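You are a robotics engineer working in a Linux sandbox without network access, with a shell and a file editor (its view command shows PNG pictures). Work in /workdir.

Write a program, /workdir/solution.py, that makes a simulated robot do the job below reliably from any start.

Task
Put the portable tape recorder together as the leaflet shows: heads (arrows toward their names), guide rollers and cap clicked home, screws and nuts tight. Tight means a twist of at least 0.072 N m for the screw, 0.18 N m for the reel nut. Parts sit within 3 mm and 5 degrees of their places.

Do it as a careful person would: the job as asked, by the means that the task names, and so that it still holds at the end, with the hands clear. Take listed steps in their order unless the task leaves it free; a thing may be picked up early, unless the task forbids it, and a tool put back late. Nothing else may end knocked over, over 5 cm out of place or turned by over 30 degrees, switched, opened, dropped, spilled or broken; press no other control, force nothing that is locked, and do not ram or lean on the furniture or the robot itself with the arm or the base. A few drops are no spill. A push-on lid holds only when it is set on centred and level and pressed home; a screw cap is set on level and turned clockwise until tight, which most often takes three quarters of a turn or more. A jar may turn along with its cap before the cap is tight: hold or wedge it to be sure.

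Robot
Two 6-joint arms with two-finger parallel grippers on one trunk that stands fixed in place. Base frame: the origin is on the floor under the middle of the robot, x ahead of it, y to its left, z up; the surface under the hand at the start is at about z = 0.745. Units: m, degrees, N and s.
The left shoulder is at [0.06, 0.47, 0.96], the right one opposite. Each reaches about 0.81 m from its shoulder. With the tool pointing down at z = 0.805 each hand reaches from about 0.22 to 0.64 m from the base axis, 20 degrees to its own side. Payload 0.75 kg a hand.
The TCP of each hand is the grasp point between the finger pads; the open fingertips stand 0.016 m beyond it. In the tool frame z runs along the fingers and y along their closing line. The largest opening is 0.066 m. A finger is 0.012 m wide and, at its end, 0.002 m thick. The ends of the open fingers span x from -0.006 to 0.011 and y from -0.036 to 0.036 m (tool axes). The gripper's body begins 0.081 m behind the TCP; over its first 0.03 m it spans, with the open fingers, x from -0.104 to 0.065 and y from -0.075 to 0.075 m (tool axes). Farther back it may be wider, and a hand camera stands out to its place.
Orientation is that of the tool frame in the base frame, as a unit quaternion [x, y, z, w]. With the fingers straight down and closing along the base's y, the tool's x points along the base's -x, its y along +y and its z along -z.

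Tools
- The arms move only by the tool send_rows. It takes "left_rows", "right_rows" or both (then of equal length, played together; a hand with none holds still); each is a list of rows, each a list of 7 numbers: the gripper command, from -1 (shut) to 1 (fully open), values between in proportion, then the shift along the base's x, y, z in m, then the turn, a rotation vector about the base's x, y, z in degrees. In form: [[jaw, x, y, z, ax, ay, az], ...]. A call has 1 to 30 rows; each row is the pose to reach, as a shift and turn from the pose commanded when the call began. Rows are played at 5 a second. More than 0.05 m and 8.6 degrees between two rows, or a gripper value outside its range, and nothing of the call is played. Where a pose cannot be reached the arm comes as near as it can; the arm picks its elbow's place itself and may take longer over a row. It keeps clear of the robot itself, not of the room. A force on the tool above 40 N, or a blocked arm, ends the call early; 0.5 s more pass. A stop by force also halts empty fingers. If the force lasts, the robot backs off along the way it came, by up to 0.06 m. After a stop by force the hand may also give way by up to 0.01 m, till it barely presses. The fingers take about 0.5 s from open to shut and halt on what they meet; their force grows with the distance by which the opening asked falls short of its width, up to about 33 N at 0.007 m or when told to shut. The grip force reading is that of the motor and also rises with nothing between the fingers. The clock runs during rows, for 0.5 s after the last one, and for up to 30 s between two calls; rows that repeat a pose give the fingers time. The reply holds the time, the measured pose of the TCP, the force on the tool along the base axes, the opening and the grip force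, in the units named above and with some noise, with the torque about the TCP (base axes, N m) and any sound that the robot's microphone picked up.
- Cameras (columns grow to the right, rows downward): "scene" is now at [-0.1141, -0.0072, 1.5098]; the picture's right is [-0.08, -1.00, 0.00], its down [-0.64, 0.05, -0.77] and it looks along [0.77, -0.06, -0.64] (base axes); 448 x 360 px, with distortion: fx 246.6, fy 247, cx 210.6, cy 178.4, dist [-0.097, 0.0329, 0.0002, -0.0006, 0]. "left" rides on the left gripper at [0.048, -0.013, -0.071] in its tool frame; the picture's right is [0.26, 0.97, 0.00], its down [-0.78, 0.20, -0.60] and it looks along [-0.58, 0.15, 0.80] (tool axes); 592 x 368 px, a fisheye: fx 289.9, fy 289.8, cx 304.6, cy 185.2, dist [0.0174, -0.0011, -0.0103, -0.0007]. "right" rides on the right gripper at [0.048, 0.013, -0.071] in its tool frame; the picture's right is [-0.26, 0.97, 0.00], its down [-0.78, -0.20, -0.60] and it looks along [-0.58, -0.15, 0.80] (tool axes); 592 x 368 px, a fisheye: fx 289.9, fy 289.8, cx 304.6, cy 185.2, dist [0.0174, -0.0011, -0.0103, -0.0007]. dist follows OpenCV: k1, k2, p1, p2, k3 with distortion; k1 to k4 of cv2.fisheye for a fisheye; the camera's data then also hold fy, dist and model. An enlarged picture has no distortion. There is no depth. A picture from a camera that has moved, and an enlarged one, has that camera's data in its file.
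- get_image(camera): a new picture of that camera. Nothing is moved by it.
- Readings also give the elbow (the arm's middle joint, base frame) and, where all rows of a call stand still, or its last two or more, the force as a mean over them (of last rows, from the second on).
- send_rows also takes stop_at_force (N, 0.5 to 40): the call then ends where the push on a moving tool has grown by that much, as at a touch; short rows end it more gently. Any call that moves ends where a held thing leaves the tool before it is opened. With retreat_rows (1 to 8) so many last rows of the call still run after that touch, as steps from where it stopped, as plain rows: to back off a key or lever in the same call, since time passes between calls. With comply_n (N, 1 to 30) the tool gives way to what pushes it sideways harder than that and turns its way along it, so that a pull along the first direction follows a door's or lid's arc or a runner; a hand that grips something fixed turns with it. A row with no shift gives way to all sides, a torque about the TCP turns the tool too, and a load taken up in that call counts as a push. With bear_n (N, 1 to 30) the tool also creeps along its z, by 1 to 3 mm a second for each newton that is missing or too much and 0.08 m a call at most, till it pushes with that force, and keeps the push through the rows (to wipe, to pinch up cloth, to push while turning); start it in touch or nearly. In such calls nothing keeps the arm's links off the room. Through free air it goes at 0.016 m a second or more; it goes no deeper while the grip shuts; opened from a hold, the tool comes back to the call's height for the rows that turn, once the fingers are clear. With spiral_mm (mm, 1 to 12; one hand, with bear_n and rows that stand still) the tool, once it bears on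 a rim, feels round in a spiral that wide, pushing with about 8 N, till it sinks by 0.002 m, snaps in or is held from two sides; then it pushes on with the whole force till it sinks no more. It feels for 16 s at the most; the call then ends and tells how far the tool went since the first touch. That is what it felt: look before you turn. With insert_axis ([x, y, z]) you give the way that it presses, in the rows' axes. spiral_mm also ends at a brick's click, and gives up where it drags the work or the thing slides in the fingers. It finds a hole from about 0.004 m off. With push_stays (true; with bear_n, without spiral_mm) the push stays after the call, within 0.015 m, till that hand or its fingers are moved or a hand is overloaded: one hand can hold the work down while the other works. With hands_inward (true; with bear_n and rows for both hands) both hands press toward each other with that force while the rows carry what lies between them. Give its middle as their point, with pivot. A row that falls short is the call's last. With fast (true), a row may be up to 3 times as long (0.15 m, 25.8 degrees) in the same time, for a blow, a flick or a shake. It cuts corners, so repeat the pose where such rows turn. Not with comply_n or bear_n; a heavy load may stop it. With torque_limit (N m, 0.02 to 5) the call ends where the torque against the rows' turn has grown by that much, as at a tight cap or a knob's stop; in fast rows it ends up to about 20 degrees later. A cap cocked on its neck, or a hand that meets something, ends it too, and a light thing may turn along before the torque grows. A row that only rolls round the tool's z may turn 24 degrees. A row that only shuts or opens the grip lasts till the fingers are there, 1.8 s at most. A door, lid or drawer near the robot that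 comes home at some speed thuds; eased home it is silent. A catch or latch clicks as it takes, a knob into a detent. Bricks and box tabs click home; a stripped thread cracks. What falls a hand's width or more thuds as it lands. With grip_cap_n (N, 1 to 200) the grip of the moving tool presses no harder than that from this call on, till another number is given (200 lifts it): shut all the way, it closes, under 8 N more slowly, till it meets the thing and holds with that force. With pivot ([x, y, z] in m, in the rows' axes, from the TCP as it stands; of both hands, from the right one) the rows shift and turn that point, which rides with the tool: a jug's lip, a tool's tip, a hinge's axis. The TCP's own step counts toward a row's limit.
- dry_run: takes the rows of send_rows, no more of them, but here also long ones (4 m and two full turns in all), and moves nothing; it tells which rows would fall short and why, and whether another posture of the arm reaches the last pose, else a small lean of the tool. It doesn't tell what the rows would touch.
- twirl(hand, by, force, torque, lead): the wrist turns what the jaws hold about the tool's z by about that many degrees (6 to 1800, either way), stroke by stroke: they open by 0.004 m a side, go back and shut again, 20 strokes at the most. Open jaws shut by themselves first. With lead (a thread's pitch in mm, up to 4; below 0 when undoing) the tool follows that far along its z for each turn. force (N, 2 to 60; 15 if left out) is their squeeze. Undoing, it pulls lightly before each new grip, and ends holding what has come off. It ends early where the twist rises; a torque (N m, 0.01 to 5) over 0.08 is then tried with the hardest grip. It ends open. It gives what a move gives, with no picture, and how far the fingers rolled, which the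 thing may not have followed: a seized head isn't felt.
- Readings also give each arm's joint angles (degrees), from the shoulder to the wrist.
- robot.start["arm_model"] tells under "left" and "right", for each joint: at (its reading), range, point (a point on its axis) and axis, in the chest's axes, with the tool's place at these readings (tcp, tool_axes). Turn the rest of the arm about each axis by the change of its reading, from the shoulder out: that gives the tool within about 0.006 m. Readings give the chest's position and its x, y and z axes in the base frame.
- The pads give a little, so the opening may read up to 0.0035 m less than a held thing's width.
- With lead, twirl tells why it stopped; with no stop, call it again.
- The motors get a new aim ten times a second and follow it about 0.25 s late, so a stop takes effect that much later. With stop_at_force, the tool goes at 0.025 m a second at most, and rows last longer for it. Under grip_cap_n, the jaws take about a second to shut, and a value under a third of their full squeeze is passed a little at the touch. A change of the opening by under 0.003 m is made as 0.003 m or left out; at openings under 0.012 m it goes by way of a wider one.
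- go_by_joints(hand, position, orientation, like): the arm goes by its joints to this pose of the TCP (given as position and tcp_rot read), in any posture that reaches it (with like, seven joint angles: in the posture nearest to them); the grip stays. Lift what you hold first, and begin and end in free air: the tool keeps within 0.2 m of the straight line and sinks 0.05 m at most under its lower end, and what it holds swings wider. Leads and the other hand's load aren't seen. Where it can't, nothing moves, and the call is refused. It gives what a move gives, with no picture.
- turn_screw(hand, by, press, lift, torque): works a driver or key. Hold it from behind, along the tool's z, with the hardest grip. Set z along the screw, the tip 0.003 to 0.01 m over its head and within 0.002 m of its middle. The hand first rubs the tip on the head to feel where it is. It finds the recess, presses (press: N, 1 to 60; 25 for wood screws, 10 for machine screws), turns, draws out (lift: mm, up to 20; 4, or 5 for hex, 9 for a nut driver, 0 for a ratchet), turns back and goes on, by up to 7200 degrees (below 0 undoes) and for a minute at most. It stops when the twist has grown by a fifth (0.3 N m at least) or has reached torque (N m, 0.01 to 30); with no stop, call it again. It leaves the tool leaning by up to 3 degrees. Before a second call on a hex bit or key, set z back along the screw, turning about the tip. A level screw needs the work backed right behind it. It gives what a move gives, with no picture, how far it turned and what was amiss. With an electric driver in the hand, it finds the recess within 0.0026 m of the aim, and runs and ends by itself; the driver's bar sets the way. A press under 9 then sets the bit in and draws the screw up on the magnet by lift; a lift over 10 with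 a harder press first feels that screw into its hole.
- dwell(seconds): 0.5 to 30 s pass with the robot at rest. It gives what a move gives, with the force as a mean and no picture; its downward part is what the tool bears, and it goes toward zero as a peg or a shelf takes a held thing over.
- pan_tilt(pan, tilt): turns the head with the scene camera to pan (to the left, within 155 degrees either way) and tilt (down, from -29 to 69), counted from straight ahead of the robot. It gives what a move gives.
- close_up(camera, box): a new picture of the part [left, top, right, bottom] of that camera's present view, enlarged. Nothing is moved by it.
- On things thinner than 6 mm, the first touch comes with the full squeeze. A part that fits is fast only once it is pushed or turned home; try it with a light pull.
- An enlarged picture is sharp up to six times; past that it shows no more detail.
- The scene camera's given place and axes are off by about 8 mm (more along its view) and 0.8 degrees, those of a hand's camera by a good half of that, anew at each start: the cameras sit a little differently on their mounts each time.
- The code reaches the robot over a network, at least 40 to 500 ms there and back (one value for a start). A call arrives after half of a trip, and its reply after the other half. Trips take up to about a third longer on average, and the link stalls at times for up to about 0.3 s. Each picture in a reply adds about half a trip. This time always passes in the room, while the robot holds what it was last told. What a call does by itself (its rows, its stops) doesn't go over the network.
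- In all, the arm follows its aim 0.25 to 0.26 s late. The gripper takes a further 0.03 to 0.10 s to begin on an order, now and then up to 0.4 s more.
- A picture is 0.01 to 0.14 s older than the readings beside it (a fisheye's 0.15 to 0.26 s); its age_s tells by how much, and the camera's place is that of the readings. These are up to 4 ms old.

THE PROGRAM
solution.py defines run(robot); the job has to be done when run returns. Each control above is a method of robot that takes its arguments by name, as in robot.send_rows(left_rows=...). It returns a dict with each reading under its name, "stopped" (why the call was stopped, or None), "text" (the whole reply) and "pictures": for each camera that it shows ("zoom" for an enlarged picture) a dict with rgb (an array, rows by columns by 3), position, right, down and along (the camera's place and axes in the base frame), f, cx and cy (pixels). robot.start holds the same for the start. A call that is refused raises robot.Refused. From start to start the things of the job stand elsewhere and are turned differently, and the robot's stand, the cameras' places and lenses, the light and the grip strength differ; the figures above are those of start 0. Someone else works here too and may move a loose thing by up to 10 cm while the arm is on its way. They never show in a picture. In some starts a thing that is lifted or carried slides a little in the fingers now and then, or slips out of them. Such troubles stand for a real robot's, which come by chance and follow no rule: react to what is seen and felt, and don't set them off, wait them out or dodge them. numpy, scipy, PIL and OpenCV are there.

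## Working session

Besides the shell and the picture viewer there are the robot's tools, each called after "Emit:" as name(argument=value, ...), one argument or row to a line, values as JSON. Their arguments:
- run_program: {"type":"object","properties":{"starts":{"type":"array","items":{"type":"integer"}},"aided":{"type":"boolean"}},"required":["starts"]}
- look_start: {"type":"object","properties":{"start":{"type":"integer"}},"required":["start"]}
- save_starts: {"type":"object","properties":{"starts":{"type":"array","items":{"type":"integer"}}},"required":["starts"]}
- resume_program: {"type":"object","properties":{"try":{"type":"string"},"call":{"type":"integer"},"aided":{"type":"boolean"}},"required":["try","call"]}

Start 0 reads:
time_s: 0.0
left_position: [0.3859, 0.1578, 0.9824]
left_tcp_rot: [0.002, 1.0, 0.007, -0.009]
left_ft_force: [0.7, -0.5, -0.3]
left_moment: [-0.02, -0.01, 0.02]
left_width: 0.066
left_gripper_force: 0.1
left_joint angles: [43.7, 20.0, 0.0, 77.6, 0.1, 83.8, 43.5]
left_elbow: [0.1748, 0.36, 1.222]
right_position: [0.3269, -0.1322, 0.9829]
right_tcp_rot: [-0.002, 1.0, -0.008, -0.007]
right_ft_force: [0.2, 0.2, 0.5]
right_moment: [0.05, -0.01, 0.04]
right_width: 0.066
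right_gripper_force: 0.1
right_joint angles: [51.7, 15.8, 0.0, 83.8, 0.1, 81.7, 51.3]
right_elbow: [0.1459, -0.3608, 1.2319]
chest position: [0.0001, 0.0002, 0.9602]
chest axes: [[1.0, -0.0002, 0.0], [0.0002, 1.0, 0.0], [0.0, 0.0, 1.0]]
head pan, tilt: [-4.5, 39.8]
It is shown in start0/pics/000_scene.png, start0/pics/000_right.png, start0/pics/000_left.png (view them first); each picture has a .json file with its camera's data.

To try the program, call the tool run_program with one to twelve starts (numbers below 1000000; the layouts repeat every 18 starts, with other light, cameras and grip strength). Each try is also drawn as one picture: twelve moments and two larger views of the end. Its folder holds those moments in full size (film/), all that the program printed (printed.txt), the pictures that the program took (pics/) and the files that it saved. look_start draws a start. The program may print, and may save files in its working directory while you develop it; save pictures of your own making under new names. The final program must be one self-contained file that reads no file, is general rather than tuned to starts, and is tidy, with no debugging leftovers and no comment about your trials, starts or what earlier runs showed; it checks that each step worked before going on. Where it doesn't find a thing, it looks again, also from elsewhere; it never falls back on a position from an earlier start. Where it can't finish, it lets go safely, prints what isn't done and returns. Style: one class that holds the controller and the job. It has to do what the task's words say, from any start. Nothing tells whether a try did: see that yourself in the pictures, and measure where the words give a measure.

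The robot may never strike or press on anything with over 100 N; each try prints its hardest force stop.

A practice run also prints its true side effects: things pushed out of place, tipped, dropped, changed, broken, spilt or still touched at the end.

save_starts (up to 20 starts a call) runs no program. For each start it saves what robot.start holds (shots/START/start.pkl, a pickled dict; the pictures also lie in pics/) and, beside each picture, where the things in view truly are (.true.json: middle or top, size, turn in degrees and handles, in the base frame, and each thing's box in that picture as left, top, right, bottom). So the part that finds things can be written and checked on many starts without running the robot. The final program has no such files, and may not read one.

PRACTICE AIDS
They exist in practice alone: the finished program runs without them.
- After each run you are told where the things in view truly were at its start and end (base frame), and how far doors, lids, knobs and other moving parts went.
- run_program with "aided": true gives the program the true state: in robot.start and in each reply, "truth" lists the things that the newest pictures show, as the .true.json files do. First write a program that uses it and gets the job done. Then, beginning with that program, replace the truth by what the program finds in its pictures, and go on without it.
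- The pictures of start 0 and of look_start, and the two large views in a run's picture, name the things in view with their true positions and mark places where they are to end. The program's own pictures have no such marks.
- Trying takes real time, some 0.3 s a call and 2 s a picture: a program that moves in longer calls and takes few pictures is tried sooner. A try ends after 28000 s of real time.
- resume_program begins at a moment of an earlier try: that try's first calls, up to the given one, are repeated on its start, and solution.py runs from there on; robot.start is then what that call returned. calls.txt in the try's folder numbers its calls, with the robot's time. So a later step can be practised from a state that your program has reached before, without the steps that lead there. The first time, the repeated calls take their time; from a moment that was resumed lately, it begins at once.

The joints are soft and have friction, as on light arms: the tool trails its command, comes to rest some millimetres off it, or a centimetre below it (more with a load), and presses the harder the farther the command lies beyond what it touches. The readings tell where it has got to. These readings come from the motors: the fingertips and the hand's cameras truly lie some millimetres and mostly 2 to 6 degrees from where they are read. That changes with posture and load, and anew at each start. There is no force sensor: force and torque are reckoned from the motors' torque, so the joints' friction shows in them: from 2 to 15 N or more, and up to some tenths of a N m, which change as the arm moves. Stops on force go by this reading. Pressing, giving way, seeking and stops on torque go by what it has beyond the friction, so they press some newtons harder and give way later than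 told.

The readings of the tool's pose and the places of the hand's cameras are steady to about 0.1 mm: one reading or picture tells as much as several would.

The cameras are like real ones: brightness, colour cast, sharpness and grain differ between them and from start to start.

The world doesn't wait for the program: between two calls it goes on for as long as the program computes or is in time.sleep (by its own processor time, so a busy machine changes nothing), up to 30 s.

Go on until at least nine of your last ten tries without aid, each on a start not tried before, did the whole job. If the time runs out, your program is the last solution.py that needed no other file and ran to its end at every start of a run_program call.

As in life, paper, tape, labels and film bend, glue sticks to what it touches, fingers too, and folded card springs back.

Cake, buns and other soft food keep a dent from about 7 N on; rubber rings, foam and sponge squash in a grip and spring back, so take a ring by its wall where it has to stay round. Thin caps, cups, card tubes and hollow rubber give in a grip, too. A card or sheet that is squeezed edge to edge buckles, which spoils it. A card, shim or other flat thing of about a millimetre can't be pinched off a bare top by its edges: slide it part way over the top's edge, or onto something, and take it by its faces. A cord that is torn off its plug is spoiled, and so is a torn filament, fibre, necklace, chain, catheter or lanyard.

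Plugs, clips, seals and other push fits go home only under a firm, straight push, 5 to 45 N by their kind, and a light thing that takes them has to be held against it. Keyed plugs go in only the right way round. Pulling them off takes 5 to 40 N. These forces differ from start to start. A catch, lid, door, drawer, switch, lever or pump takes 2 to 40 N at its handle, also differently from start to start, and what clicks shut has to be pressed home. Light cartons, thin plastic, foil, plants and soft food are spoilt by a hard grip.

```bash
cd /workdir; ls -laR . | head -50; nproc; free -g; python3 -V; cat start0/pics/*.json
```

```text
.:
total 16
drwxr-xr-x  4 agent agent 4096 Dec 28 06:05 .
drwxr-xr-x 22 root  root  4096 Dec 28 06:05 ..
drwxr-xr-x  2 agent agent 4096 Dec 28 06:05 pics
drwxr-xr-x  3 agent agent 4096 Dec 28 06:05 start0

./pics:
total 8
drwxr-xr-x 2 agent agent 4096 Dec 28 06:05 .
drwxr-xr-x 4 agent agent 4096 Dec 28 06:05 ..

./start0:
total 12
drwxr-xr-x 3 agent agent 4096 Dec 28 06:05 .
drwxr-xr-x 4 agent agent 4096 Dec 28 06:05 ..
drwxr-xr-x 2 agent agent 4096 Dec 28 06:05 pics

./start0/pics:
total 956
drwxr-xr-x 2 agent agent   4096 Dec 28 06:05 .
drwxr-xr-x 3 agent agent   4096 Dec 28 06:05 ..
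-rw-r--r-- 1 agent agent    273 Jan  1  1970 000_left.json
-rw-r--r-- 1 agent agent 301725 Jan  1  1970 000_left.png
-rw-r--r-- 1 agent agent    279 Jan  1  1970 000_right.json
-rw-r--r-- 1 agent agent 373251 Jan  1  1970 000_right.png
-rw-r--r-- 1 agent agent    278 Jan  1  1970 000_scene.json
-rw-r--r-- 1 agent agent 275248 Jan  1  1970 000_scene.png
2
               total        used        free      shared  buff/cache   available
Mem:               3           0           3           0           0           3
Swap:              0           0           0
Python 3.13.15
{"position": [0.3401, 0.1438, 1.0537], "right": [-0.2532, 0.9672, 0.0185], "down": [0.7852, 0.1944, 0.5878], "along": [0.565, 0.1634, -0.8087], "f": 289.9, "cx": 304.6, "cy": 185.2, "fy": 289.8, "dist": [0.0174, -0.0011, -0.0103, -0.0007], "model": "fisheye", "age_s": 0.2}{"position": [0.2796, -0.1186, 1.0532], "right": [0.2506, 0.9679, -0.0182], "down": [0.7836, -0.1917, 0.5909], "along": [0.5684, -0.1624, -0.8066], "f": 289.9, "cx": 304.6, "cy": 185.2, "fy": 289.8, "dist": [0.0174, -0.0011, -0.0103, -0.0007], "model": "fisheye", "age_s": 0.178}{"position": [-0.1141, -0.0072, 1.5098], "right": [-0.0785, -0.9969, 0.0], "down": [-0.6385, 0.0503, -0.768], "along": [0.7656, -0.0603, -0.6405], "f": 246.6, "cx": 210.6, "cy": 178.4, "fy": 247.0, "dist": [-0.097, 0.0329, 0.0002, -0.0006, 0], "model": "radial", "age_s": 0.042}
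```

View /workdir/start0/pics/000_scene.png

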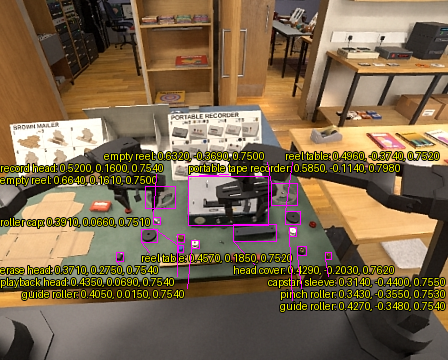

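View /workdir/start0/pics/000_right.png

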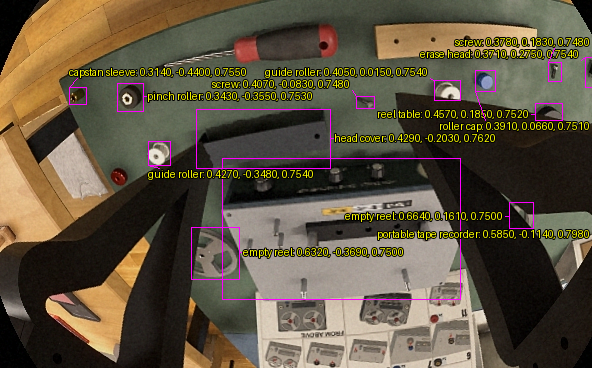

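View /workdir/start0/pics/000_left.png

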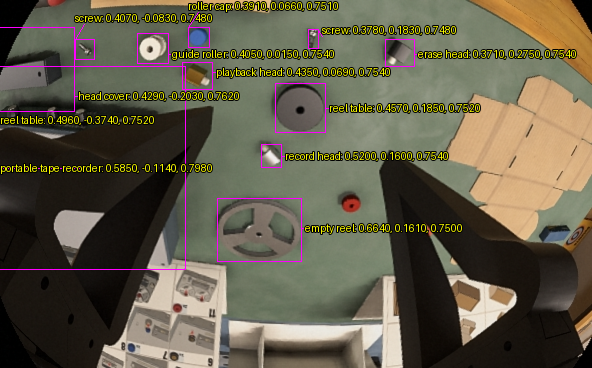

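Emit:
save_starts(
  starts=[0,1,2,3,4,5,6,7,8,9,10,11,12,13,14,15,16,17],
)

```text
shots/0: start.pkl, pics/000_scene.true.json, pics/000_right.true.json, pics/000_left.true.json
shots/1: start.pkl, pics/000_scene.true.json, pics/000_right.true.json, pics/000_left.true.json
shots/2: start.pkl, pics/000_scene.true.json, pics/000_right.true.json, pics/000_left.true.json
shots/3: start.pkl, pics/000_scene.true.json, pics/000_right.true.json, pics/000_left.true.json
shots/4: start.pkl, pics/000_scene.true.json, pics/000_right.true.json, pics/000_left.true.json
shots/5: start.pkl, pics/000_scene.true.json, pics/000_right.true.json, pics/000_left.true.json
shots/6: start.pkl, pics/000_scene.true.json, pics/000_right.true.json, pics/000_left.true.json
shots/7: start.pkl, pics/000_scene.true.json, pics/000_right.true.json, pics/000_left.true.json
shots/8: start.pkl, pics/000_scene.true.json, pics/000_right.true.json, pics/000_left.true.json
shots/9: start.pkl, pics/000_scene.true.json, pics/000_right.true.json, pics/000_left.true.json
shots/10: start.pkl, pics/000_scene.true.json, pics/000_right.true.json, pics/000_left.true.json
shots/11: start.pkl, pics/000_scene.true.json, pics/000_right.true.json, pics/000_left.true.json
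shots/12: start.pkl, pics/000_scene.true.json, pics/000_right.true.json, pics/000_left.true.json
shots/13: start.pkl, pics/000_scene.true.json, pics/000_right.true.json, pics/000_left.true.json
shots/14: start.pkl, pics/000_scene.true.json, pics/000_right.true.json, pics/000_left.true.json
shots/15: start.pkl, pics/000_scene.true.json, pics/000_right.true.json, pics/000_left.true.json
shots/16: start.pkl, pics/000_scene.true.json, pics/000_right.true.json, pics/000_left.true.json
shots/17: start.pkl, pics/000_scene.true.json, pics/000_right.true.json, pics/000_left.true.json
```

Emit:
look_start(
  start=1,
)

```text
time_s: 0.0
left_position: [0.3631, 0.2064, 1.0374]
left_tcp_rot: [0.002, 1.0, 0.007, -0.009]
left_ft_force: [-0.1, 0.0, 0.0]
left_moment: [0.01, -0.02, -0.04]
left_width: 0.0659
left_gripper_force: 0.1
left_joint angles: [41.0, 9.1, 0.0, 82.7, 0.0, 89.5, 40.8]
left_elbow: [0.14, 0.4001, 1.247]
right_position: [0.284, -0.0487, 1.0484]
right_tcp_rot: [-0.004, 1.0, -0.009, -0.005]
right_ft_force: [-0.8, 0.5, 0.6]
right_moment: [0.03, 0.01, 0.0]
right_width: 0.0659
right_gripper_force: 0.0
right_joint angles: [62.0, 25.9, 0.0, 55.6, 0.1, 99.7, 61.4]
right_elbow: [0.1471, -0.3071, 1.2039]
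chest position: [-0.0, -0.0, 0.96]
chest axes: [[1.0, 0.0, 0.0], [0.0, 1.0, 0.0], [0.0, 0.0, 1.0]]
head pan, tilt: [3.6, 45.2]
pictures: runs/002_start1/pics/000_scene.png, runs/002_start1/pics/000_right.png, runs/002_start1/pics/000_left.png
```

```bash
cd /workdir; ls -R shots/0 runs; for c in scene left right; do echo $c; python3 -c "
import json
d=json.load(open('shots/0/pics/000_$c.true.json'))
print(type(d))
for t in (d if isinstance(d,list) else d.items()): print(t)
"; done; python3 -c "
import pickle
d=pickle.load(open('shots/0/start.pkl','rb'))
for k,v in d.items():
    if k=='pictures':
        for c,p in v.items(): print(c,{a:(b if a!='rgb' else b.shape) for a,b in p.items()})
    else: print(k,v)
"; pip list 2>/dev/null
```

```text
runs:
002_start1

runs/002_start1:
pics

runs/002_start1/pics:
000_left.json
000_left.png
000_right.json
000_right.png
000_scene.json
000_scene.png

shots/0:
pics
start.pkl

shots/0/pics:
000_left.json
000_left.png
000_left.true.json
000_right.json
000_right.png
000_right.true.json
000_scene.json
000_scene.png
000_scene.true.json
scene
<class 'dict'>
('time_s', 0.0)
('things', [{'name': 'portable tape recorder', 'centre': [0.585, -0.114, 0.798], 'size': [0.3, 0.221, 0.106], 'yaw': -91.0, 'tilt': 0, 'foot_top_z': [0.745, 0.85], 'box': [188, 176, 268, 225]}, {'name': 'head cover', 'centre': [0.429, -0.203, 0.762], 'size': [0.15, 0.033, 0.034], 'yaw': -88.0, 'tilt': 0, 'foot_top_z': [0.745, 0.779], 'box': [233, 224, 276, 241]}, {'name': 'reel table', 'centre': [0.457, 0.185, 0.752], 'size': [0.054, 0.054, 0.014], 'yaw': 179.0, 'tilt': 0, 'foot_top_z': [0.745, 0.759], 'box': [141, 229, 157, 242]}, {'name': 'empty reel', 'centre': [0.664, 0.161, 0.75], 'size': [0.127, 0.125, 0.011], 'yaw': -64.0, 'tilt': 0, 'foot_top_z': [0.745, 0.756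], 'box': [145, 186, 175, 208]}, {'name': 'reel table', 'centre': [0.496, -0.374, 0.752], 'size': [0.054, 0.054, 0.014], 'yaw': -73.0, 'tilt': 0, 'foot_top_z': [0.745, 0.759], 'box': [285, 211, 300, 224]}, {'name': 'empty reel', 'centre': [0.632, -0.369, 0.75], 'size': [0.127, 0.125, 0.011], 'yaw': 117.0, 'tilt': 0, 'foot_top_z': [0.745, 0.756], 'box': [271, 183, 297, 205]}, {'name': 'capstan sleeve', 'centre': [0.314, -0.44, 0.755], 'size': [0.014, 0.014, 0.02], 'yaw': 68.0, 'tilt': 0, 'foot_top_z': [0.745, 0.765], 'box': [325, 252, 331, 259]}, {'name': 'pinch roller', 'centre': [0.343, -0.355, 0.753], 'size': [0.028, 0.028, 0.016], 'yaw': 30.0, 'tilt': 0, 'foot_top_z': [0.745, 0.761], 'box': [297, 246, 306, 255]}, {'name': 'erase head', 'centre': [0.371, 0.275, 0.754], 'size': [0.018, 0.018, 0.026], 'yaw': -96.0, 'tilt': 90, 'foot_top_z': [0.745, 0.763], 'box': [116, 252, 123, 261]}, {'name': 'record head', 'centre': [0.52, 0.16, 0.754], 'size': [0.018, 0.018, 0.026], 'yaw': 148.0, 'tilt': 90, 'foot_top_z': [0.745, 0.763], 'box': [153, 217, 160, 224]}, {'name': 'playback head', 'centre': [0.435, 0.069, 0.754], 'size': [0.018, 0.018, 0.026], 'yaw': -12.0, 'tilt': 90, 'foot_top_z': [0.745, 0.763], 'box': [177, 234, 184, 242]}, {'name': 'screw', 'centre': [0.378, 0.183, 0.748], 'size': [0.009, 0.009, 0.02], 'yaw': 62.0, 'tilt': 81, 'foot_top_z': [0.741, 0.755]}, {'name': 'screw', 'centre': [0.407, -0.083, 0.748], 'size': [0.009, 0.009, 0.02], 'yaw': 180.0, 'tilt': 81, 'foot_top_z': [0.741, 0.755]}, {'name': 'guide roller', 'centre': [0.405, 0.015, 0.754], 'size': [0.025, 0.025, 0.018], 'yaw': 158.0, 'tilt': 0, 'foot_top_z': [0.745, 0.763], 'box': [191, 240, 199, 248]}, {'name': 'guide roller', 'centre': [0.427, -0.348, 0.754], 'size': [0.025, 0.025, 0.018], 'yaw': -58.0,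 'tilt': 0, 'foot_top_z': [0.745, 0.763], 'box': [289, 227, 296, 236]}, {'name': 'roller cap', 'centre': [0.391, 0.066, 0.751], 'size': [0.018, 0.018, 0.012], 'yaw': 137.0, 'tilt': 0, 'foot_top_z': [0.745, 0.757], 'box': [178, 245, 183, 252]}])
left
<class 'dict'>
('time_s', 0.0)
('things', [{'name': 'portable tape recorder', 'centre': [0.585, -0.114, 0.798], 'size': [0.3, 0.221, 0.106], 'yaw': -91.0, 'tilt': 0, 'foot_top_z': [0.745, 0.85], 'box': [-19, 66, 185, 269]}, {'name': 'head cover', 'centre': [0.429, -0.203, 0.762], 'size': [0.15, 0.033, 0.034], 'yaw': -88.0, 'tilt': 0, 'foot_top_z': [0.745, 0.779], 'box': [-17, 27, 74, 111]}, {'name': 'reel table', 'centre': [0.457, 0.185, 0.752], 'size': [0.054, 0.054, 0.014], 'yaw': 179.0, 'tilt': 0, 'foot_top_z': [0.745, 0.759], 'box': [275, 83, 325, 132]}, {'name': 'empty reel', 'centre': [0.664, 0.161, 0.75], 'size': [0.127, 0.125, 0.011], 'yaw': -64.0, 'tilt': 0, 'foot_top_z': [0.745, 0.756], 'box': [217, 198, 301, 261]}, {'name': 'reel table', 'centre': [0.496, -0.374, 0.752], 'size': [0.054, 0.054, 0.014], 'yaw': -73.0, 'tilt': 0, 'foot_top_z': [0.745, 0.759], 'box': [-20, 103, -11, 128]}, {'name': 'empty reel', 'centre': [0.632, -0.369, 0.75], 'size': [0.127, 0.125, 0.011], 'yaw': 117.0, 'tilt': 0, 'foot_top_z': [0.745, 0.756]}, {'name': 'capstan sleeve', 'centre': [0.314, -0.44, 0.755], 'size': [0.014, 0.014, 0.02], 'yaw': 68.0, 'tilt': 0, 'foot_top_z': [0.745, 0.765]}, {'name': 'pinch roller', 'centre': [0.343, -0.355, 0.753], 'size': [0.028, 0.028, 0.016], 'yaw': 30.0, 'tilt': 0, 'foot_top_z': [0.745, 0.761]}, {'name': 'erase head', 'centre': [0.371, 0.275, 0.754], 'size': [0.018, 0.018, 0.026], 'yaw': -96.0, 'tilt': 90, 'foot_top_z': [0.745, 0.763], 'box': [385, 39, 414, 66]}, {'name': 'record head', 'centre': [0.52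, 0.16, 0.754], 'size': [0.018, 0.018, 0.026], 'yaw': 148.0, 'tilt': 90, 'foot_top_z': [0.745, 0.763], 'box': [261, 144, 281, 167]}, {'name': 'playback head', 'centre': [0.435, 0.069, 0.754], 'size': [0.018, 0.018, 0.026], 'yaw': -12.0, 'tilt': 90, 'foot_top_z': [0.745, 0.763], 'box': [182, 62, 212, 89]}, {'name': 'screw', 'centre': [0.378, 0.183, 0.748], 'size': [0.009, 0.009, 0.02], 'yaw': 62.0, 'tilt': 81, 'foot_top_z': [0.741, 0.755], 'box': [308, 29, 318, 48]}, {'name': 'screw', 'centre': [0.407, -0.083, 0.748], 'size': [0.009, 0.009, 0.02], 'yaw': 180.0, 'tilt': 81, 'foot_top_z': [0.741, 0.755], 'box': [75, 39, 94, 59]}, {'name': 'guide roller', 'centre': [0.405, 0.015, 0.754], 'size': [0.025, 0.025, 0.018], 'yaw': 158.0, 'tilt': 0, 'foot_top_z': [0.745, 0.763], 'box': [137, 33, 168, 63]}, {'name': 'guide roller', 'centre': [0.427, -0.348, 0.754], 'size': [0.025, 0.025, 0.018], 'yaw': -58.0, 'tilt': 0, 'foot_top_z': [0.745, 0.763]}, {'name': 'roller cap', 'centre': [0.391, 0.066, 0.751], 'size': [0.018, 0.018, 0.012], 'yaw': 137.0, 'tilt': 0, 'foot_top_z': [0.745, 0.757], 'box': [188, 27, 209, 47]}])
right
<class 'dict'>
('time_s', 0.0)
('things', [{'name': 'portable tape recorder', 'centre': [0.585, -0.114, 0.798], 'size': [0.3, 0.221, 0.106], 'yaw': -91.0, 'tilt': 0, 'foot_top_z': [0.745, 0.85], 'box': [222, 158, 460, 299]}, {'name': 'head cover', 'centre': [0.429, -0.203, 0.762], 'size': [0.15, 0.033, 0.034], 'yaw': -88.0, 'tilt': 0, 'foot_top_z': [0.745, 0.779], 'box': [196, 109, 330, 168]}, {'name': 'reel table', 'centre': [0.457, 0.185, 0.752], 'size': [0.054, 0.054, 0.014], 'yaw': 179.0, 'tilt': 0, 'foot_top_z': [0.745, 0.759], 'box': [535, 103, 562, 120]}, {'name': 'empty reel', 'centre': [0.664, 0.161, 0.75], 'size': [0.127, 0.125, 0.011], 'yaw': -64.0, 'tilt':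 0, 'foot_top_z': [0.745, 0.756], 'box': [509, 202, 533, 228]}, {'name': 'reel table', 'centre': [0.496, -0.374, 0.752], 'size': [0.054, 0.054, 0.014], 'yaw': -73.0, 'tilt': 0, 'foot_top_z': [0.745, 0.759]}, {'name': 'empty reel', 'centre': [0.632, -0.369, 0.75], 'size': [0.127, 0.125, 0.011], 'yaw': 117.0, 'tilt': 0, 'foot_top_z': [0.745, 0.756], 'box': [191, 227, 239, 279]}, {'name': 'capstan sleeve', 'centre': [0.314, -0.44, 0.755], 'size': [0.014, 0.014, 0.02], 'yaw': 68.0, 'tilt': 0, 'foot_top_z': [0.745, 0.765], 'box': [69, 87, 86, 104]}, {'name': 'pinch roller', 'centre': [0.343, -0.355, 0.753], 'size': [0.028, 0.028, 0.016], 'yaw': 30.0, 'tilt': 0, 'foot_top_z': [0.745, 0.761], 'box': [117, 83, 143, 111]}, {'name': 'erase head', 'centre': [0.371, 0.275, 0.754], 'size': [0.018, 0.018, 0.026], 'yaw': -96.0, 'tilt': 90, 'foot_top_z': [0.745, 0.763], 'box': [585, 57, 608, 87]}, {'name': 'record head', 'centre': [0.52, 0.16, 0.754], 'size': [0.018, 0.018, 0.026], 'yaw': 148.0, 'tilt': 90, 'foot_top_z': [0.745, 0.763]}, {'name': 'playback head', 'centre': [0.435, 0.069, 0.754], 'size': [0.018, 0.018, 0.026], 'yaw': -12.0, 'tilt': 90, 'foot_top_z': [0.745, 0.763]}, {'name': 'screw', 'centre': [0.378, 0.183, 0.748], 'size': [0.009, 0.009, 0.02], 'yaw': 62.0, 'tilt': 81, 'foot_top_z': [0.741, 0.755], 'box': [548, 62, 561, 81]}, {'name': 'screw', 'centre': [0.407, -0.083, 0.748], 'size': [0.009, 0.009, 0.02], 'yaw': 180.0, 'tilt': 81, 'foot_top_z': [0.741, 0.755], 'box': [356, 96, 374, 108]}, {'name': 'guide roller', 'centre': [0.405, 0.015, 0.754], 'size': [0.025, 0.025, 0.018], 'yaw': 158.0, 'tilt': 0, 'foot_top_z': [0.745, 0.763], 'box': [434, 80, 460, 100]}, {'name': 'guide roller', 'centre': [0.427, -0.348, 0.754], 'size': [0.025, 0.025, 0.018], 'yaw': -58.0, 'tilt':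 0, 'foot_top_z': [0.745, 0.763], 'box': [148, 141, 170, 165]}, {'name': 'roller cap', 'centre': [0.391, 0.066, 0.751], 'size': [0.018, 0.018, 0.012], 'yaw': 137.0, 'tilt': 0, 'foot_top_z': [0.745, 0.757], 'box': [475, 70, 495, 91]}])
stopped None
text time_s: 0.0
left_position: [0.3859, 0.1578, 0.9824]
left_tcp_rot: [0.002, 1.0, 0.007, -0.009]
left_ft_force: [0.7, -0.5, -0.3]
left_moment: [-0.02, -0.01, 0.02]
left_width: 0.066
left_gripper_force: 0.1
left_joint angles: [43.7, 20.0, 0.0, 77.6, 0.1, 83.8, 43.5]
left_elbow: [0.1748, 0.36, 1.222]
right_position: [0.3269, -0.1322, 0.9829]
right_tcp_rot: [-0.002, 1.0, -0.008, -0.007]
right_ft_force: [0.2, 0.2, 0.5]
right_moment: [0.05, -0.01, 0.04]
right_width: 0.066
right_gripper_force: 0.1
right_joint angles: [51.7, 15.8, 0.0, 83.8, 0.1, 81.7, 51.3]
right_elbow: [0.1459, -0.3608, 1.2319]
chest position: [0.0001, 0.0002, 0.9602]
chest axes: [[1.0, -0.0002, 0.0], [0.0002, 1.0, 0.0], [0.0, 0.0, 1.0]]
head pan, tilt: [-4.5, 39.8]
time_s 0.0
left_position [0.3859, 0.1578, 0.9824]
left_tcp_rot [0.002, 1.0, 0.007, -0.009]
left_ft_force [0.7, -0.5, -0.3]
left_moment [-0.02, -0.01, 0.02]
left_width 0.066
left_gripper_force 0.1
left_joint angles [43.7, 20.0, 0.0, 77.6, 0.1, 83.8, 43.5]
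left_elbow [0.1748, 0.36, 1.222]
right_position [0.3269, -0.1322, 0.9829]
right_tcp_rot [-0.002, 1.0, -0.008, -0.007]
right_ft_force [0.2, 0.2, 0.5]
right_moment [0.05, -0.01, 0.04]
right_width 0.066
right_gripper_force 0.1
right_joint angles [51.7, 15.8, 0.0, 83.8, 0.1, 81.7, 51.3]
right_elbow [0.1459, -0.3608, 1.2319]
chest position [0.0001, 0.0002, 0.9602]
chest axes [[1.0, -0.0002, 0.0], [0.0002, 1.0, 0.0], [0.0, 0.0, 1.0]]
head pan, tilt [-4.5, 39.8]
scene {'position': array([-0.1141, -0.0072,  1.5098]), 'right': array([-0.0785, -0.9969,  0.    ]), 'down': array([-0.6385,  0.0503, -0.768 ]), 'along': array([ 0.7656, -0.0603, -0.6405]), 'f': 246.6, 'cx': 210.6, 'cy': 178.4, 'fy': 247.0, 'dist': array([-0.097 ,  0.0329,  0.0002, -0.0006,  0.    ]), 'model': 'radial', 'age_s': 0.042, 'rgb': (360, 448, 3)}
right {'position': array([ 0.2796, -0.1186,  1.0532]), 'right': array([ 0.2506,  0.9679, -0.0182]), 'down': array([ 0.7836, -0.1917,  0.5909]), 'along': array([ 0.5684, -0.1624, -0.8066]), 'f': 289.9, 'cx': 304.6, 'cy': 185.2, 'fy': 289.8, 'dist': array([ 0.0174, -0.0011, -0.0103, -0.0007]), 'model': 'fisheye', 'age_s': 0.178, 'rgb': (368, 592, 3)}
left {'position': array([0.3401, 0.1438, 1.0537]), 'right': array([-0.2532,  0.9672,  0.0185]), 'down': array([0.7852, 0.1944, 0.5878]), 'along': array([ 0.565 ,  0.1634, -0.8087]), 'f': 289.9, 'cx': 304.6, 'cy': 185.2, 'fy': 289.8, 'dist': array([ 0.0174, -0.0011, -0.0103, -0.0007]), 'model': 'fisheye', 'age_s': 0.2, 'rgb': (368, 592, 3)}
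arm_model {'left': {'at': [43.72, 20.01, 0.0, 77.56, 0.1, 83.77, 43.45], 'range': [[-175.0, 175.0], [-104.0, 70.0], [0.0, 0.0], [2.0, 178.0], [-175.0, 175.0], [-105.0, 126.0], [-175.0, 175.0]], 'point': [[0.06, 0.47, -0.048], [0.06, 0.47, 0.0], [0.06, 0.47, 0.0], [0.1746, 0.3604, 0.2615], [0.3179, 0.2234, 0.2352], [0.3896, 0.1549, 0.222], [0.3877, 0.1564, 0.1173]], 'axis': [[0.0, 0.0, -1.0], [0.6911, 0.7228, 0.0], [0.0, 0.0, 0.0], [0.6911, 0.7228, 0.0], [-0.7165, 0.6851, 0.1316], [0.6909, 0.7229, -0.0017], [0.0179, -0.0148, 0.9997]], 'slides': [False, False, False, False, False, False, False], 'tcp': [0.3861, 0.1578, 0.0223], 'tool_axes': [[-0.9998, 0.0035, 0.0172], [0.0038, 0.9999, 0.0148], [-0.0171, 0.0148, -0.9997]]}, 'right': {'at': [51.66, 15.79, 0.0, 83.78, 0.08, 81.67, 51.34], 'range': [[-175.0, 175.0], [-104.0, 70.0], [0.0, 0.0], [2.0, 178.0], [-175.0, 175.0], [-105.0, 126.0], [-175.0, 175.0]], 'point': [[0.06, -0.47, -0.0481], [0.06, -0.47, 0.0], [0.06, -0.47, 0.0], [0.1462, -0.361, 0.2725], [0.2685, -0.2063, 0.2392], [0.3297, -0.129, 0.2226], [0.3282, -0.1307, 0.1179]], 'axis': [[0.0, 0.0, 1.0], [-0.7843, 0.6203, 0.0], [0.0, 0.0, 0.0], [-0.7843, 0.6203, 0.0], [0.6117, 0.7734, -0.1663], [-0.7842, 0.6205, 0.0013], [-0.0145, -0.0162, -0.9998]], 'slides': [False, False, False, False, False, False, False], 'tcp': [0.3269, -0.1322, 0.0229], 'tool_axes': [[-0.9999, -0.0044, 0.0138], [-0.0046, 0.9999, -0.0161], [-0.0137, -0.0162, -0.9998]]}}
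```

View /workdir/runs/002_start1/pics/000_scene.png

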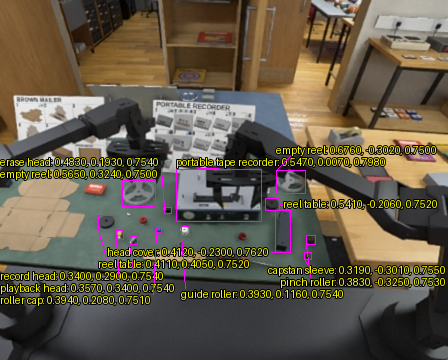

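```bash
cd /workdir; mkdir -p dev; python3 -c "
import json,glob
for s in range(18):
    seen={}
    for c in ['scene','left','right']:
        d=json.load(open(f'shots/{s}/pics/000_{c}.true.json'))
        for t in d['things']:
            seen[(t['name'],tuple(t['centre']))]=t
    print('start',s, [k for k in d if k!='things'])
    for k,t in seen.items():
        print('   ',t['name'],t['centre'],t['yaw'],t['tilt'], [x for x in t if x not in ('name','centre','size','yaw','tilt','foot_top_z','box')] or '')
" | head -120
python3 -c "
from PIL import Image
im=Image.new('RGB',(448*4,360*3))
for s in range(12):
    im.paste(Image.open(f'shots/{s}/pics/000_scene.png'),(448*(s%4),360*(s//4)))
im.save('dev/scenes.png')
"
cat > solution.py <<'E'
import numpy as np
def run(robot):
    s=robot.start
    lp=np.array(s['left_position']); rp=np.array(s['right_position'])
    lt=np.array([0.25,0.5,1.0]); rt=np.array([0.25,-0.5,1.0])
    n=12
    r=robot.send_rows(left_rows=[[1,*((lt-lp)*(i+1)/n),0,0,0] for i in range(n)],right_rows=[[1,*((rt-rp)*(i+1)/n),0,0,0] for i in range(n)])
    print(r['text']); print(r.keys(), r['pictures'].keys())
    r=robot.get_image(camera='scene')
    print(r['text'])
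    for box in ([165,105,270,180],[165,105,220,145],[215,105,270,145],[165,138,220,178],[215,138,270,178],[180,165,280,245],[100,170,200,270],[250,170,350,270],[170,220,290,290]):
        r=robot.close_up(camera='scene',box=box)
        print(r['text']); print({k:(v if k!='rgb' else v.shape) for k,v in r['pictures']['zoom'].items()})
E
```

```text
start 0 ['time_s']
    portable tape recorder [0.585, -0.114, 0.798] -91.0 0 
    head cover [0.429, -0.203, 0.762] -88.0 0 
    reel table [0.457, 0.185, 0.752] 179.0 0 
    empty reel [0.664, 0.161, 0.75] -64.0 0 
    reel table [0.496, -0.374, 0.752] -73.0 0 
    empty reel [0.632, -0.369, 0.75] 117.0 0 
    capstan sleeve [0.314, -0.44, 0.755] 68.0 0 
    pinch roller [0.343, -0.355, 0.753] 30.0 0 
    erase head [0.371, 0.275, 0.754] -96.0 90 
    record head [0.52, 0.16, 0.754] 148.0 90 
    playback head [0.435, 0.069, 0.754] -12.0 90 
    screw [0.378, 0.183, 0.748] 62.0 81 
    screw [0.407, -0.083, 0.748] 180.0 81 
    guide roller [0.405, 0.015, 0.754] 158.0 0 
    guide roller [0.427, -0.348, 0.754] -58.0 0 
    roller cap [0.391, 0.066, 0.751] 137.0 0 
start 1 ['time_s']
    portable tape recorder [0.547, 0.007, 0.798] -87.0 0 
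    head cover [0.412, -0.23, 0.762] 168.0 0 
    reel table [0.411, 0.405, 0.752] 76.0 0 
    empty reel [0.565, 0.324, 0.75] 12.0 0 
    reel table [0.541, -0.206, 0.752] -150.0 0 
    empty reel [0.676, -0.302, 0.75] -98.0 0 
    capstan sleeve [0.319, -0.301, 0.755] -53.0 0 
    pinch roller [0.383, -0.325, 0.753] -74.0 0 
    erase head [0.483, 0.193, 0.754] 15.0 90 
    record head [0.34, 0.29, 0.754] 77.0 90 
    playback head [0.357, 0.34, 0.754] 113.0 90 
    screw [0.453, 0.334, 0.748] 4.0 81 
    screw [0.341, 0.126, 0.748] -107.0 81 
    guide roller [0.393, 0.116, 0.754] 151.0 0 
    guide roller [0.61, -0.191, 0.754] 69.0 0 
    roller cap [0.394, 0.208, 0.751] 76.0 0 
start 2 ['time_s']
    portable tape recorder [0.514, -0.05, 0.798] -90.0 0 
    head cover [0.358, -0.173, 0.762] -92.0 0 
    reel table [0.482, 0.183, 0.752] 44.0 0 
    empty reel [0.636, 0.228, 0.75] -152.0 0 
    reel table [0.282, -0.384, 0.752] -173.0 0 
    empty reel [0.552, -0.285, 0.75] -4.0 0 
    pinch roller [0.421, -0.38, 0.753] 92.0 0 
    erase head [0.279, -0.03, 0.754] -80.0 90 
    record head [0.383, 0.179, 0.754] 34.0 90 
    playback head [0.363, -0.02, 0.754] 38.0 90 
    screw [0.333, -0.06, 0.748] 86.0 81 
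    screw [0.266, 0.232, 0.749] 41.0 81 
    guide roller [0.364, 0.075, 0.754] -112.0 0 
    guide roller [0.383, -0.291, 0.754] 160.0 0 
    roller cap [0.438, 0.252, 0.751] -80.0 0 
    reel nut [0.398, 0.343, 0.752] -12.0 0 
start 3 ['time_s']
    portable tape recorder [0.54, -0.064, 0.798] -81.0 0 
    head cover [0.352, -0.135, 0.762] -88.0 0 
    reel table [0.298, 0.276, 0.752] 22.0 0 
    empty reel [0.569, 0.286, 0.75] -170.0 0 
    reel table [0.438, -0.37, 0.752] 110.0 0 
    empty reel [0.573, -0.343, 0.75] -79.0 0 
    capstan sleeve [0.319, -0.297, 0.755] 143.0 0 
    pinch roller [0.452, -0.298, 0.753] 30.0 0 
    erase head [0.446, 0.317, 0.754] -68.0 90 
    record head [0.381, 0.134, 0.754] 155.0 90 
    playback head [0.274, 0.196, 0.754] 132.0 90 
    screw [0.344, 0.12, 0.748] -67.0 81 
    screw [0.311, -0.373, 0.749] -17.0 81 
    guide roller [0.343, 0.2, 0.754] -24.0 0 
    guide roller [0.351, -0.38, 0.754] 100.0 0 
    roller cap [0.402, 0.357, 0.751] -77.0 0 
start 4 ['time_s']
    portable tape recorder [0.644, -0.066, 0.798] 75.0 0 
    head cover [0.453, -0.207, 0.762] -88.0 0 
    reel table [0.562, 0.248, 0.752] 114.0 0 
    empty reel [0.717, 0.219, 0.75] 85.0 0 
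    reel table [0.549, -0.4, 0.752] 109.0 0 
    empty reel [0.697, -0.355, 0.75] 35.0 0 
    capstan sleeve [0.376, -0.42, 0.755] 152.0 0 
    pinch roller [0.453, -0.323, 0.753] 15.0 0 
    erase head [0.458, 0.038, 0.754] 47.0 90 
    record head [0.351, -0.063, 0.754] 45.0 90 
    playback head [0.482, 0.223, 0.754] 89.0 90 
    screw [0.42, -0.411, 0.748] -108.0 81 
    guide roller [0.583, 0.325, 0.754] 110.0 0 
    guide roller [0.572, -0.308, 0.754] 85.0 0 
    roller cap [0.456, -0.098, 0.751] -36.0 0 
    reel nut [0.386, 0.192, 0.752] -130.0 0 
start 5 ['time_s']
    portable tape recorder [0.515, 0.05, 0.798] -90.0 0 
    head cover [0.36, -0.007, 0.762] -89.0 0 
    reel table [0.393, 0.313, 0.752] 175.0 0 
    empty reel [0.682, 0.363, 0.75] -66.0 0 
    reel table [0.356, -0.251, 0.752] 171.0 0 
    empty reel [0.549, -0.207, 0.75] 145.0 0 
    capstan sleeve [0.342, -0.138, 0.755] 36.0 0 
    pinch roller [0.43, -0.186, 0.753] 171.0 0 
    erase head [0.328, 0.106, 0.754] -154.0 90 
    record head [0.515, 0.281, 0.754] 165.0 90 
    playback head [0.427, 0.46, 0.754] -93.0 90 
    screw [0.351, -0.105, 0.748] -116.0 81 
    screw [0.298, 0.059, 0.748] -85.0 81 
    guide roller [0.493, 0.45, 0.754] 150.0 0 
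    guide roller [0.263, -0.291, 0.754] -76.0 0 
    roller cap [0.245, -0.04, 0.751] 43.0 0 
start 6 ['time_s']
    portable tape recorder [0.59, -0.037, 0.798] -92.0 0 
    head cover [0.394, -0.112, 0.762] -94.0 0 
    reel table [0.476, 0.232, 0.752] 15.0 0 
    empty reel [0.639, 0.263, 0.75] -51.0 0 
    reel table [0.408, -0.303, 0.752] -143.0 0 
    empty reel [0.6, -0.301, 0.75] 16.0 0 
    capstan sleeve [0.298, 0.041, 0.755] -81.0 0 
    pinch roller [0.433, 0.066, 0.753] 6.0 0 
    erase head [0.449, 0.012, 0.754] 16.0 90 
    record head [0.407, 0.255, 0.754] -123.0 90 
    playback head [0.396, 0.201, 0.754] 162.0 90 
    screw [0.298, -0.003, 0.748] 159.0 81 
    screw [0.305, 0.08, 0.748] 131.0 81 
    guide roller [0.438, 0.115, 0.754] -75.0 0 
    guide roller [0.455, -0.381, 0.754] -174.0 0 
    roller cap [0.347, 0.374, 0.751] -36.0 0 
start 7 ['time_s']Exception ignored on flushing sys.stdout:
BrokenPipeError: [Errno 32] Broken pipe
```

Emit:
run_program(
  starts=[0],
  aided=true,
)

```text
start 0: the program ran to its end; ended at 4 s after 11 calls; force stops 0; side effects: none; picture: runs/003_start0/film.png
truly, at the start (base frame, m): portable tape recorder middle [0.585, -0.114, 0.798], turned -91.0 degrees; head cover middle [0.429, -0.203, 0.762], turned -88.0 degrees; reel table middle [0.457, 0.185, 0.752], turned 179.0 degrees; empty reel middle [0.664, 0.161, 0.75], turned -64.0 degrees; reel table middle [0.496, -0.374, 0.752], turned -73.0 degrees; empty reel middle [0.632, -0.369, 0.75], turned 117.0 degrees; capstan sleeve middle [0.314, -0.44, 0.755], turned 68.0 degrees; pinch roller middle [0.343, -0.355, 0.753], turned 30.0 degrees; erase head middle [0.371, 0.275, 0.754], turned -96.0 degrees; record head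 middle [0.52, 0.16, 0.754], turned 148.0 degrees; playback head middle [0.435, 0.069, 0.754], turned -12.0 degrees; screw middle [0.378, 0.183, 0.748], turned 62.0 degrees; screw middle [0.407, -0.083, 0.748], turned 180.0 degrees; guide roller middle [0.405, 0.015, 0.754], turned 158.0 degrees; guide roller middle [0.427, -0.348, 0.754], turned -58.0 degrees; roller cap middle [0.391, 0.066, 0.751], turned 137.0 degrees
truly, at the end (base frame, m): portable tape recorder middle [0.585, -0.114, 0.798], turned -91.0 degrees; head cover middle [0.429, -0.203, 0.762], turned -88.0 degrees; reel table middle [0.457, 0.185, 0.752], turned 179.0 degrees; empty reel middle [0.664, 0.161, 0.75], turned -64.0 degrees; reel table middle [0.496, -0.374, 0.752], turned -73.0 degrees; empty reel middle [0.632, -0.369, 0.75], turned 117.0 degrees; capstan sleeve middle [0.314, -0.44, 0.755], turned 68.0 degrees; pinch roller middle [0.343, -0.355, 0.753], turned 30.0 degrees; erase head middle [0.371, 0.275, 0.754], turned -96.0 degrees; record head middle [0.52, 0.16, 0.754], turned 148.0 degrees; playback head middle [0.435, 0.069, 0.754], turned -12.0 degrees; screw middle [0.378, 0.183, 0.748], turned 62.0 degrees; screw middle [0.407, -0.083, 0.748], turned 180.0 degrees; guide roller middle [0.405, 0.015, 0.754], turned 158.0 degrees; guide roller middle [0.427, -0.348, 0.754], turned -58.0 degrees; roller cap middle [0.391, 0.066, 0.751], turned 137.0 degrees
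194.1, 'cy': 332.1, 'age_s': 0.041, 'rgb': (358, 448, 3)}
8.05 times; it has an f, cx and cy of its own
{'position': array([-0.1141, -0.0073,  1.5098]), 'right': array([-0.0783, -0.9969,  0.    ]), 'down': array([-0.6385,  0.0502, -0.768 ]), 'along': array([ 0.7656, -0.0601, -0.6405]), 'f': 1986.2, 'cx': 371.5, 'cy': 612.3, 'age_s': 0.038, 'rgb': (358, 448, 3)}
8.02 times; it has an f, cx and cy of its own
{'position': array([-0.1141, -0.0073,  1.5098]), 'right': array([-0.0783, -0.9969,  0.    ]), 'down': array([-0.6385,  0.0502, -0.768 ]), 'along': array([ 0.7656, -0.0601, -0.6405]), 'f': 1976.5, 'cx': -35.5, 'cy': 610.9, 'age_s': 0.022, 'rgb': (358, 448, 3)}
8.11 times; it has an f, cx and cy of its own
{'position': array([-0.1141, -0.0073,  1.5098]), 'right': array([-0.0783, -0.9969,  0.    ]), 'down': array([-0.6385,  0.0502, -0.768 ]), 'along': array([ 0.7656, -0.0601, -0.6405]), 'f': 1999.5, 'cx': 371.7, 'cy': 345.3, 'age_s': 0.049, 'rgb': (358, 448, 3)}
8.07 times; it has an f, cx and cy of its own
{'position': array([-0.1141, -0.0073,  1.5098]), 'right': array([-0.0783, -0.9969,  0.    ]), 'down': array([-0.6385,  0.0502, -0.768 ]), 'along': array([ 0.7656, -0.0601, -0.6405]), 'f': 1989.6, 'cx': -35.8, 'cy': 344.8, 'age_s': 0.023, 'rgb': (358, 448, 3)}
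4.42 times; it has an f, cx and cy of its own
{'position': array([-0.1141, -0.0073,  1.5098]), 'right': array([-0.0783, -0.9969,  0.    ]), 'down': array([-0.6385,  0.0502, -0.768 ]), 'along': array([ 0.7656, -0.0601, -0.6405]), 'f': 1090.6, 'cx': 136.3, 'cy': 59.7, 'age_s': 0.03, 'rgb': (358, 448, 3)}
3.48 times; it has an f, cx and cy of its own
{'position': array([-0.1141, -0.0073,  1.5098]), 'right': array([-0.0783, -0.9969,  0.    ]), 'down': array([-0.6385,  0.0502, -0.768 ]), 'along': array([ 0.7656, -0.0601, -0.6405]), 'f': 859.2, 'cx': 440.9, 'cy': 29.7, 'age_s': 0.051, 'rgb': (358, 448, 3)}
3.45 times; it has an f, cx and cy of its own
{'position': array([-0.1141, -0.0073,  1.5098]), 'right': array([-0.0783, -0.9969,  0.    ]), 'down': array([-0.6385,  0.0502, -0.768 ]), 'along': array([ 0.7656, -0.0601, -0.6405]), 'f': 850.1, 'cx': -94.8, 'cy': 29.7, 'age_s': 0.048, 'rgb': (358, 448, 3)}
3.64 times; it has an f, cx and cy of its own
{'position': array([-0.1141, -0.0073,  1.5098]), 'right': array([-0.0783, -0.9969,  0.    ]), 'down': array([-0.6385,  0.0502, -0.768 ]), 'along': array([ 0.7656, -0.0601, -0.6405]), 'f': 896.6, 'cx': 150.5, 'cy': -105.1, 'age_s': 0.045, 'rgb': (358, 448, 3)}
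```

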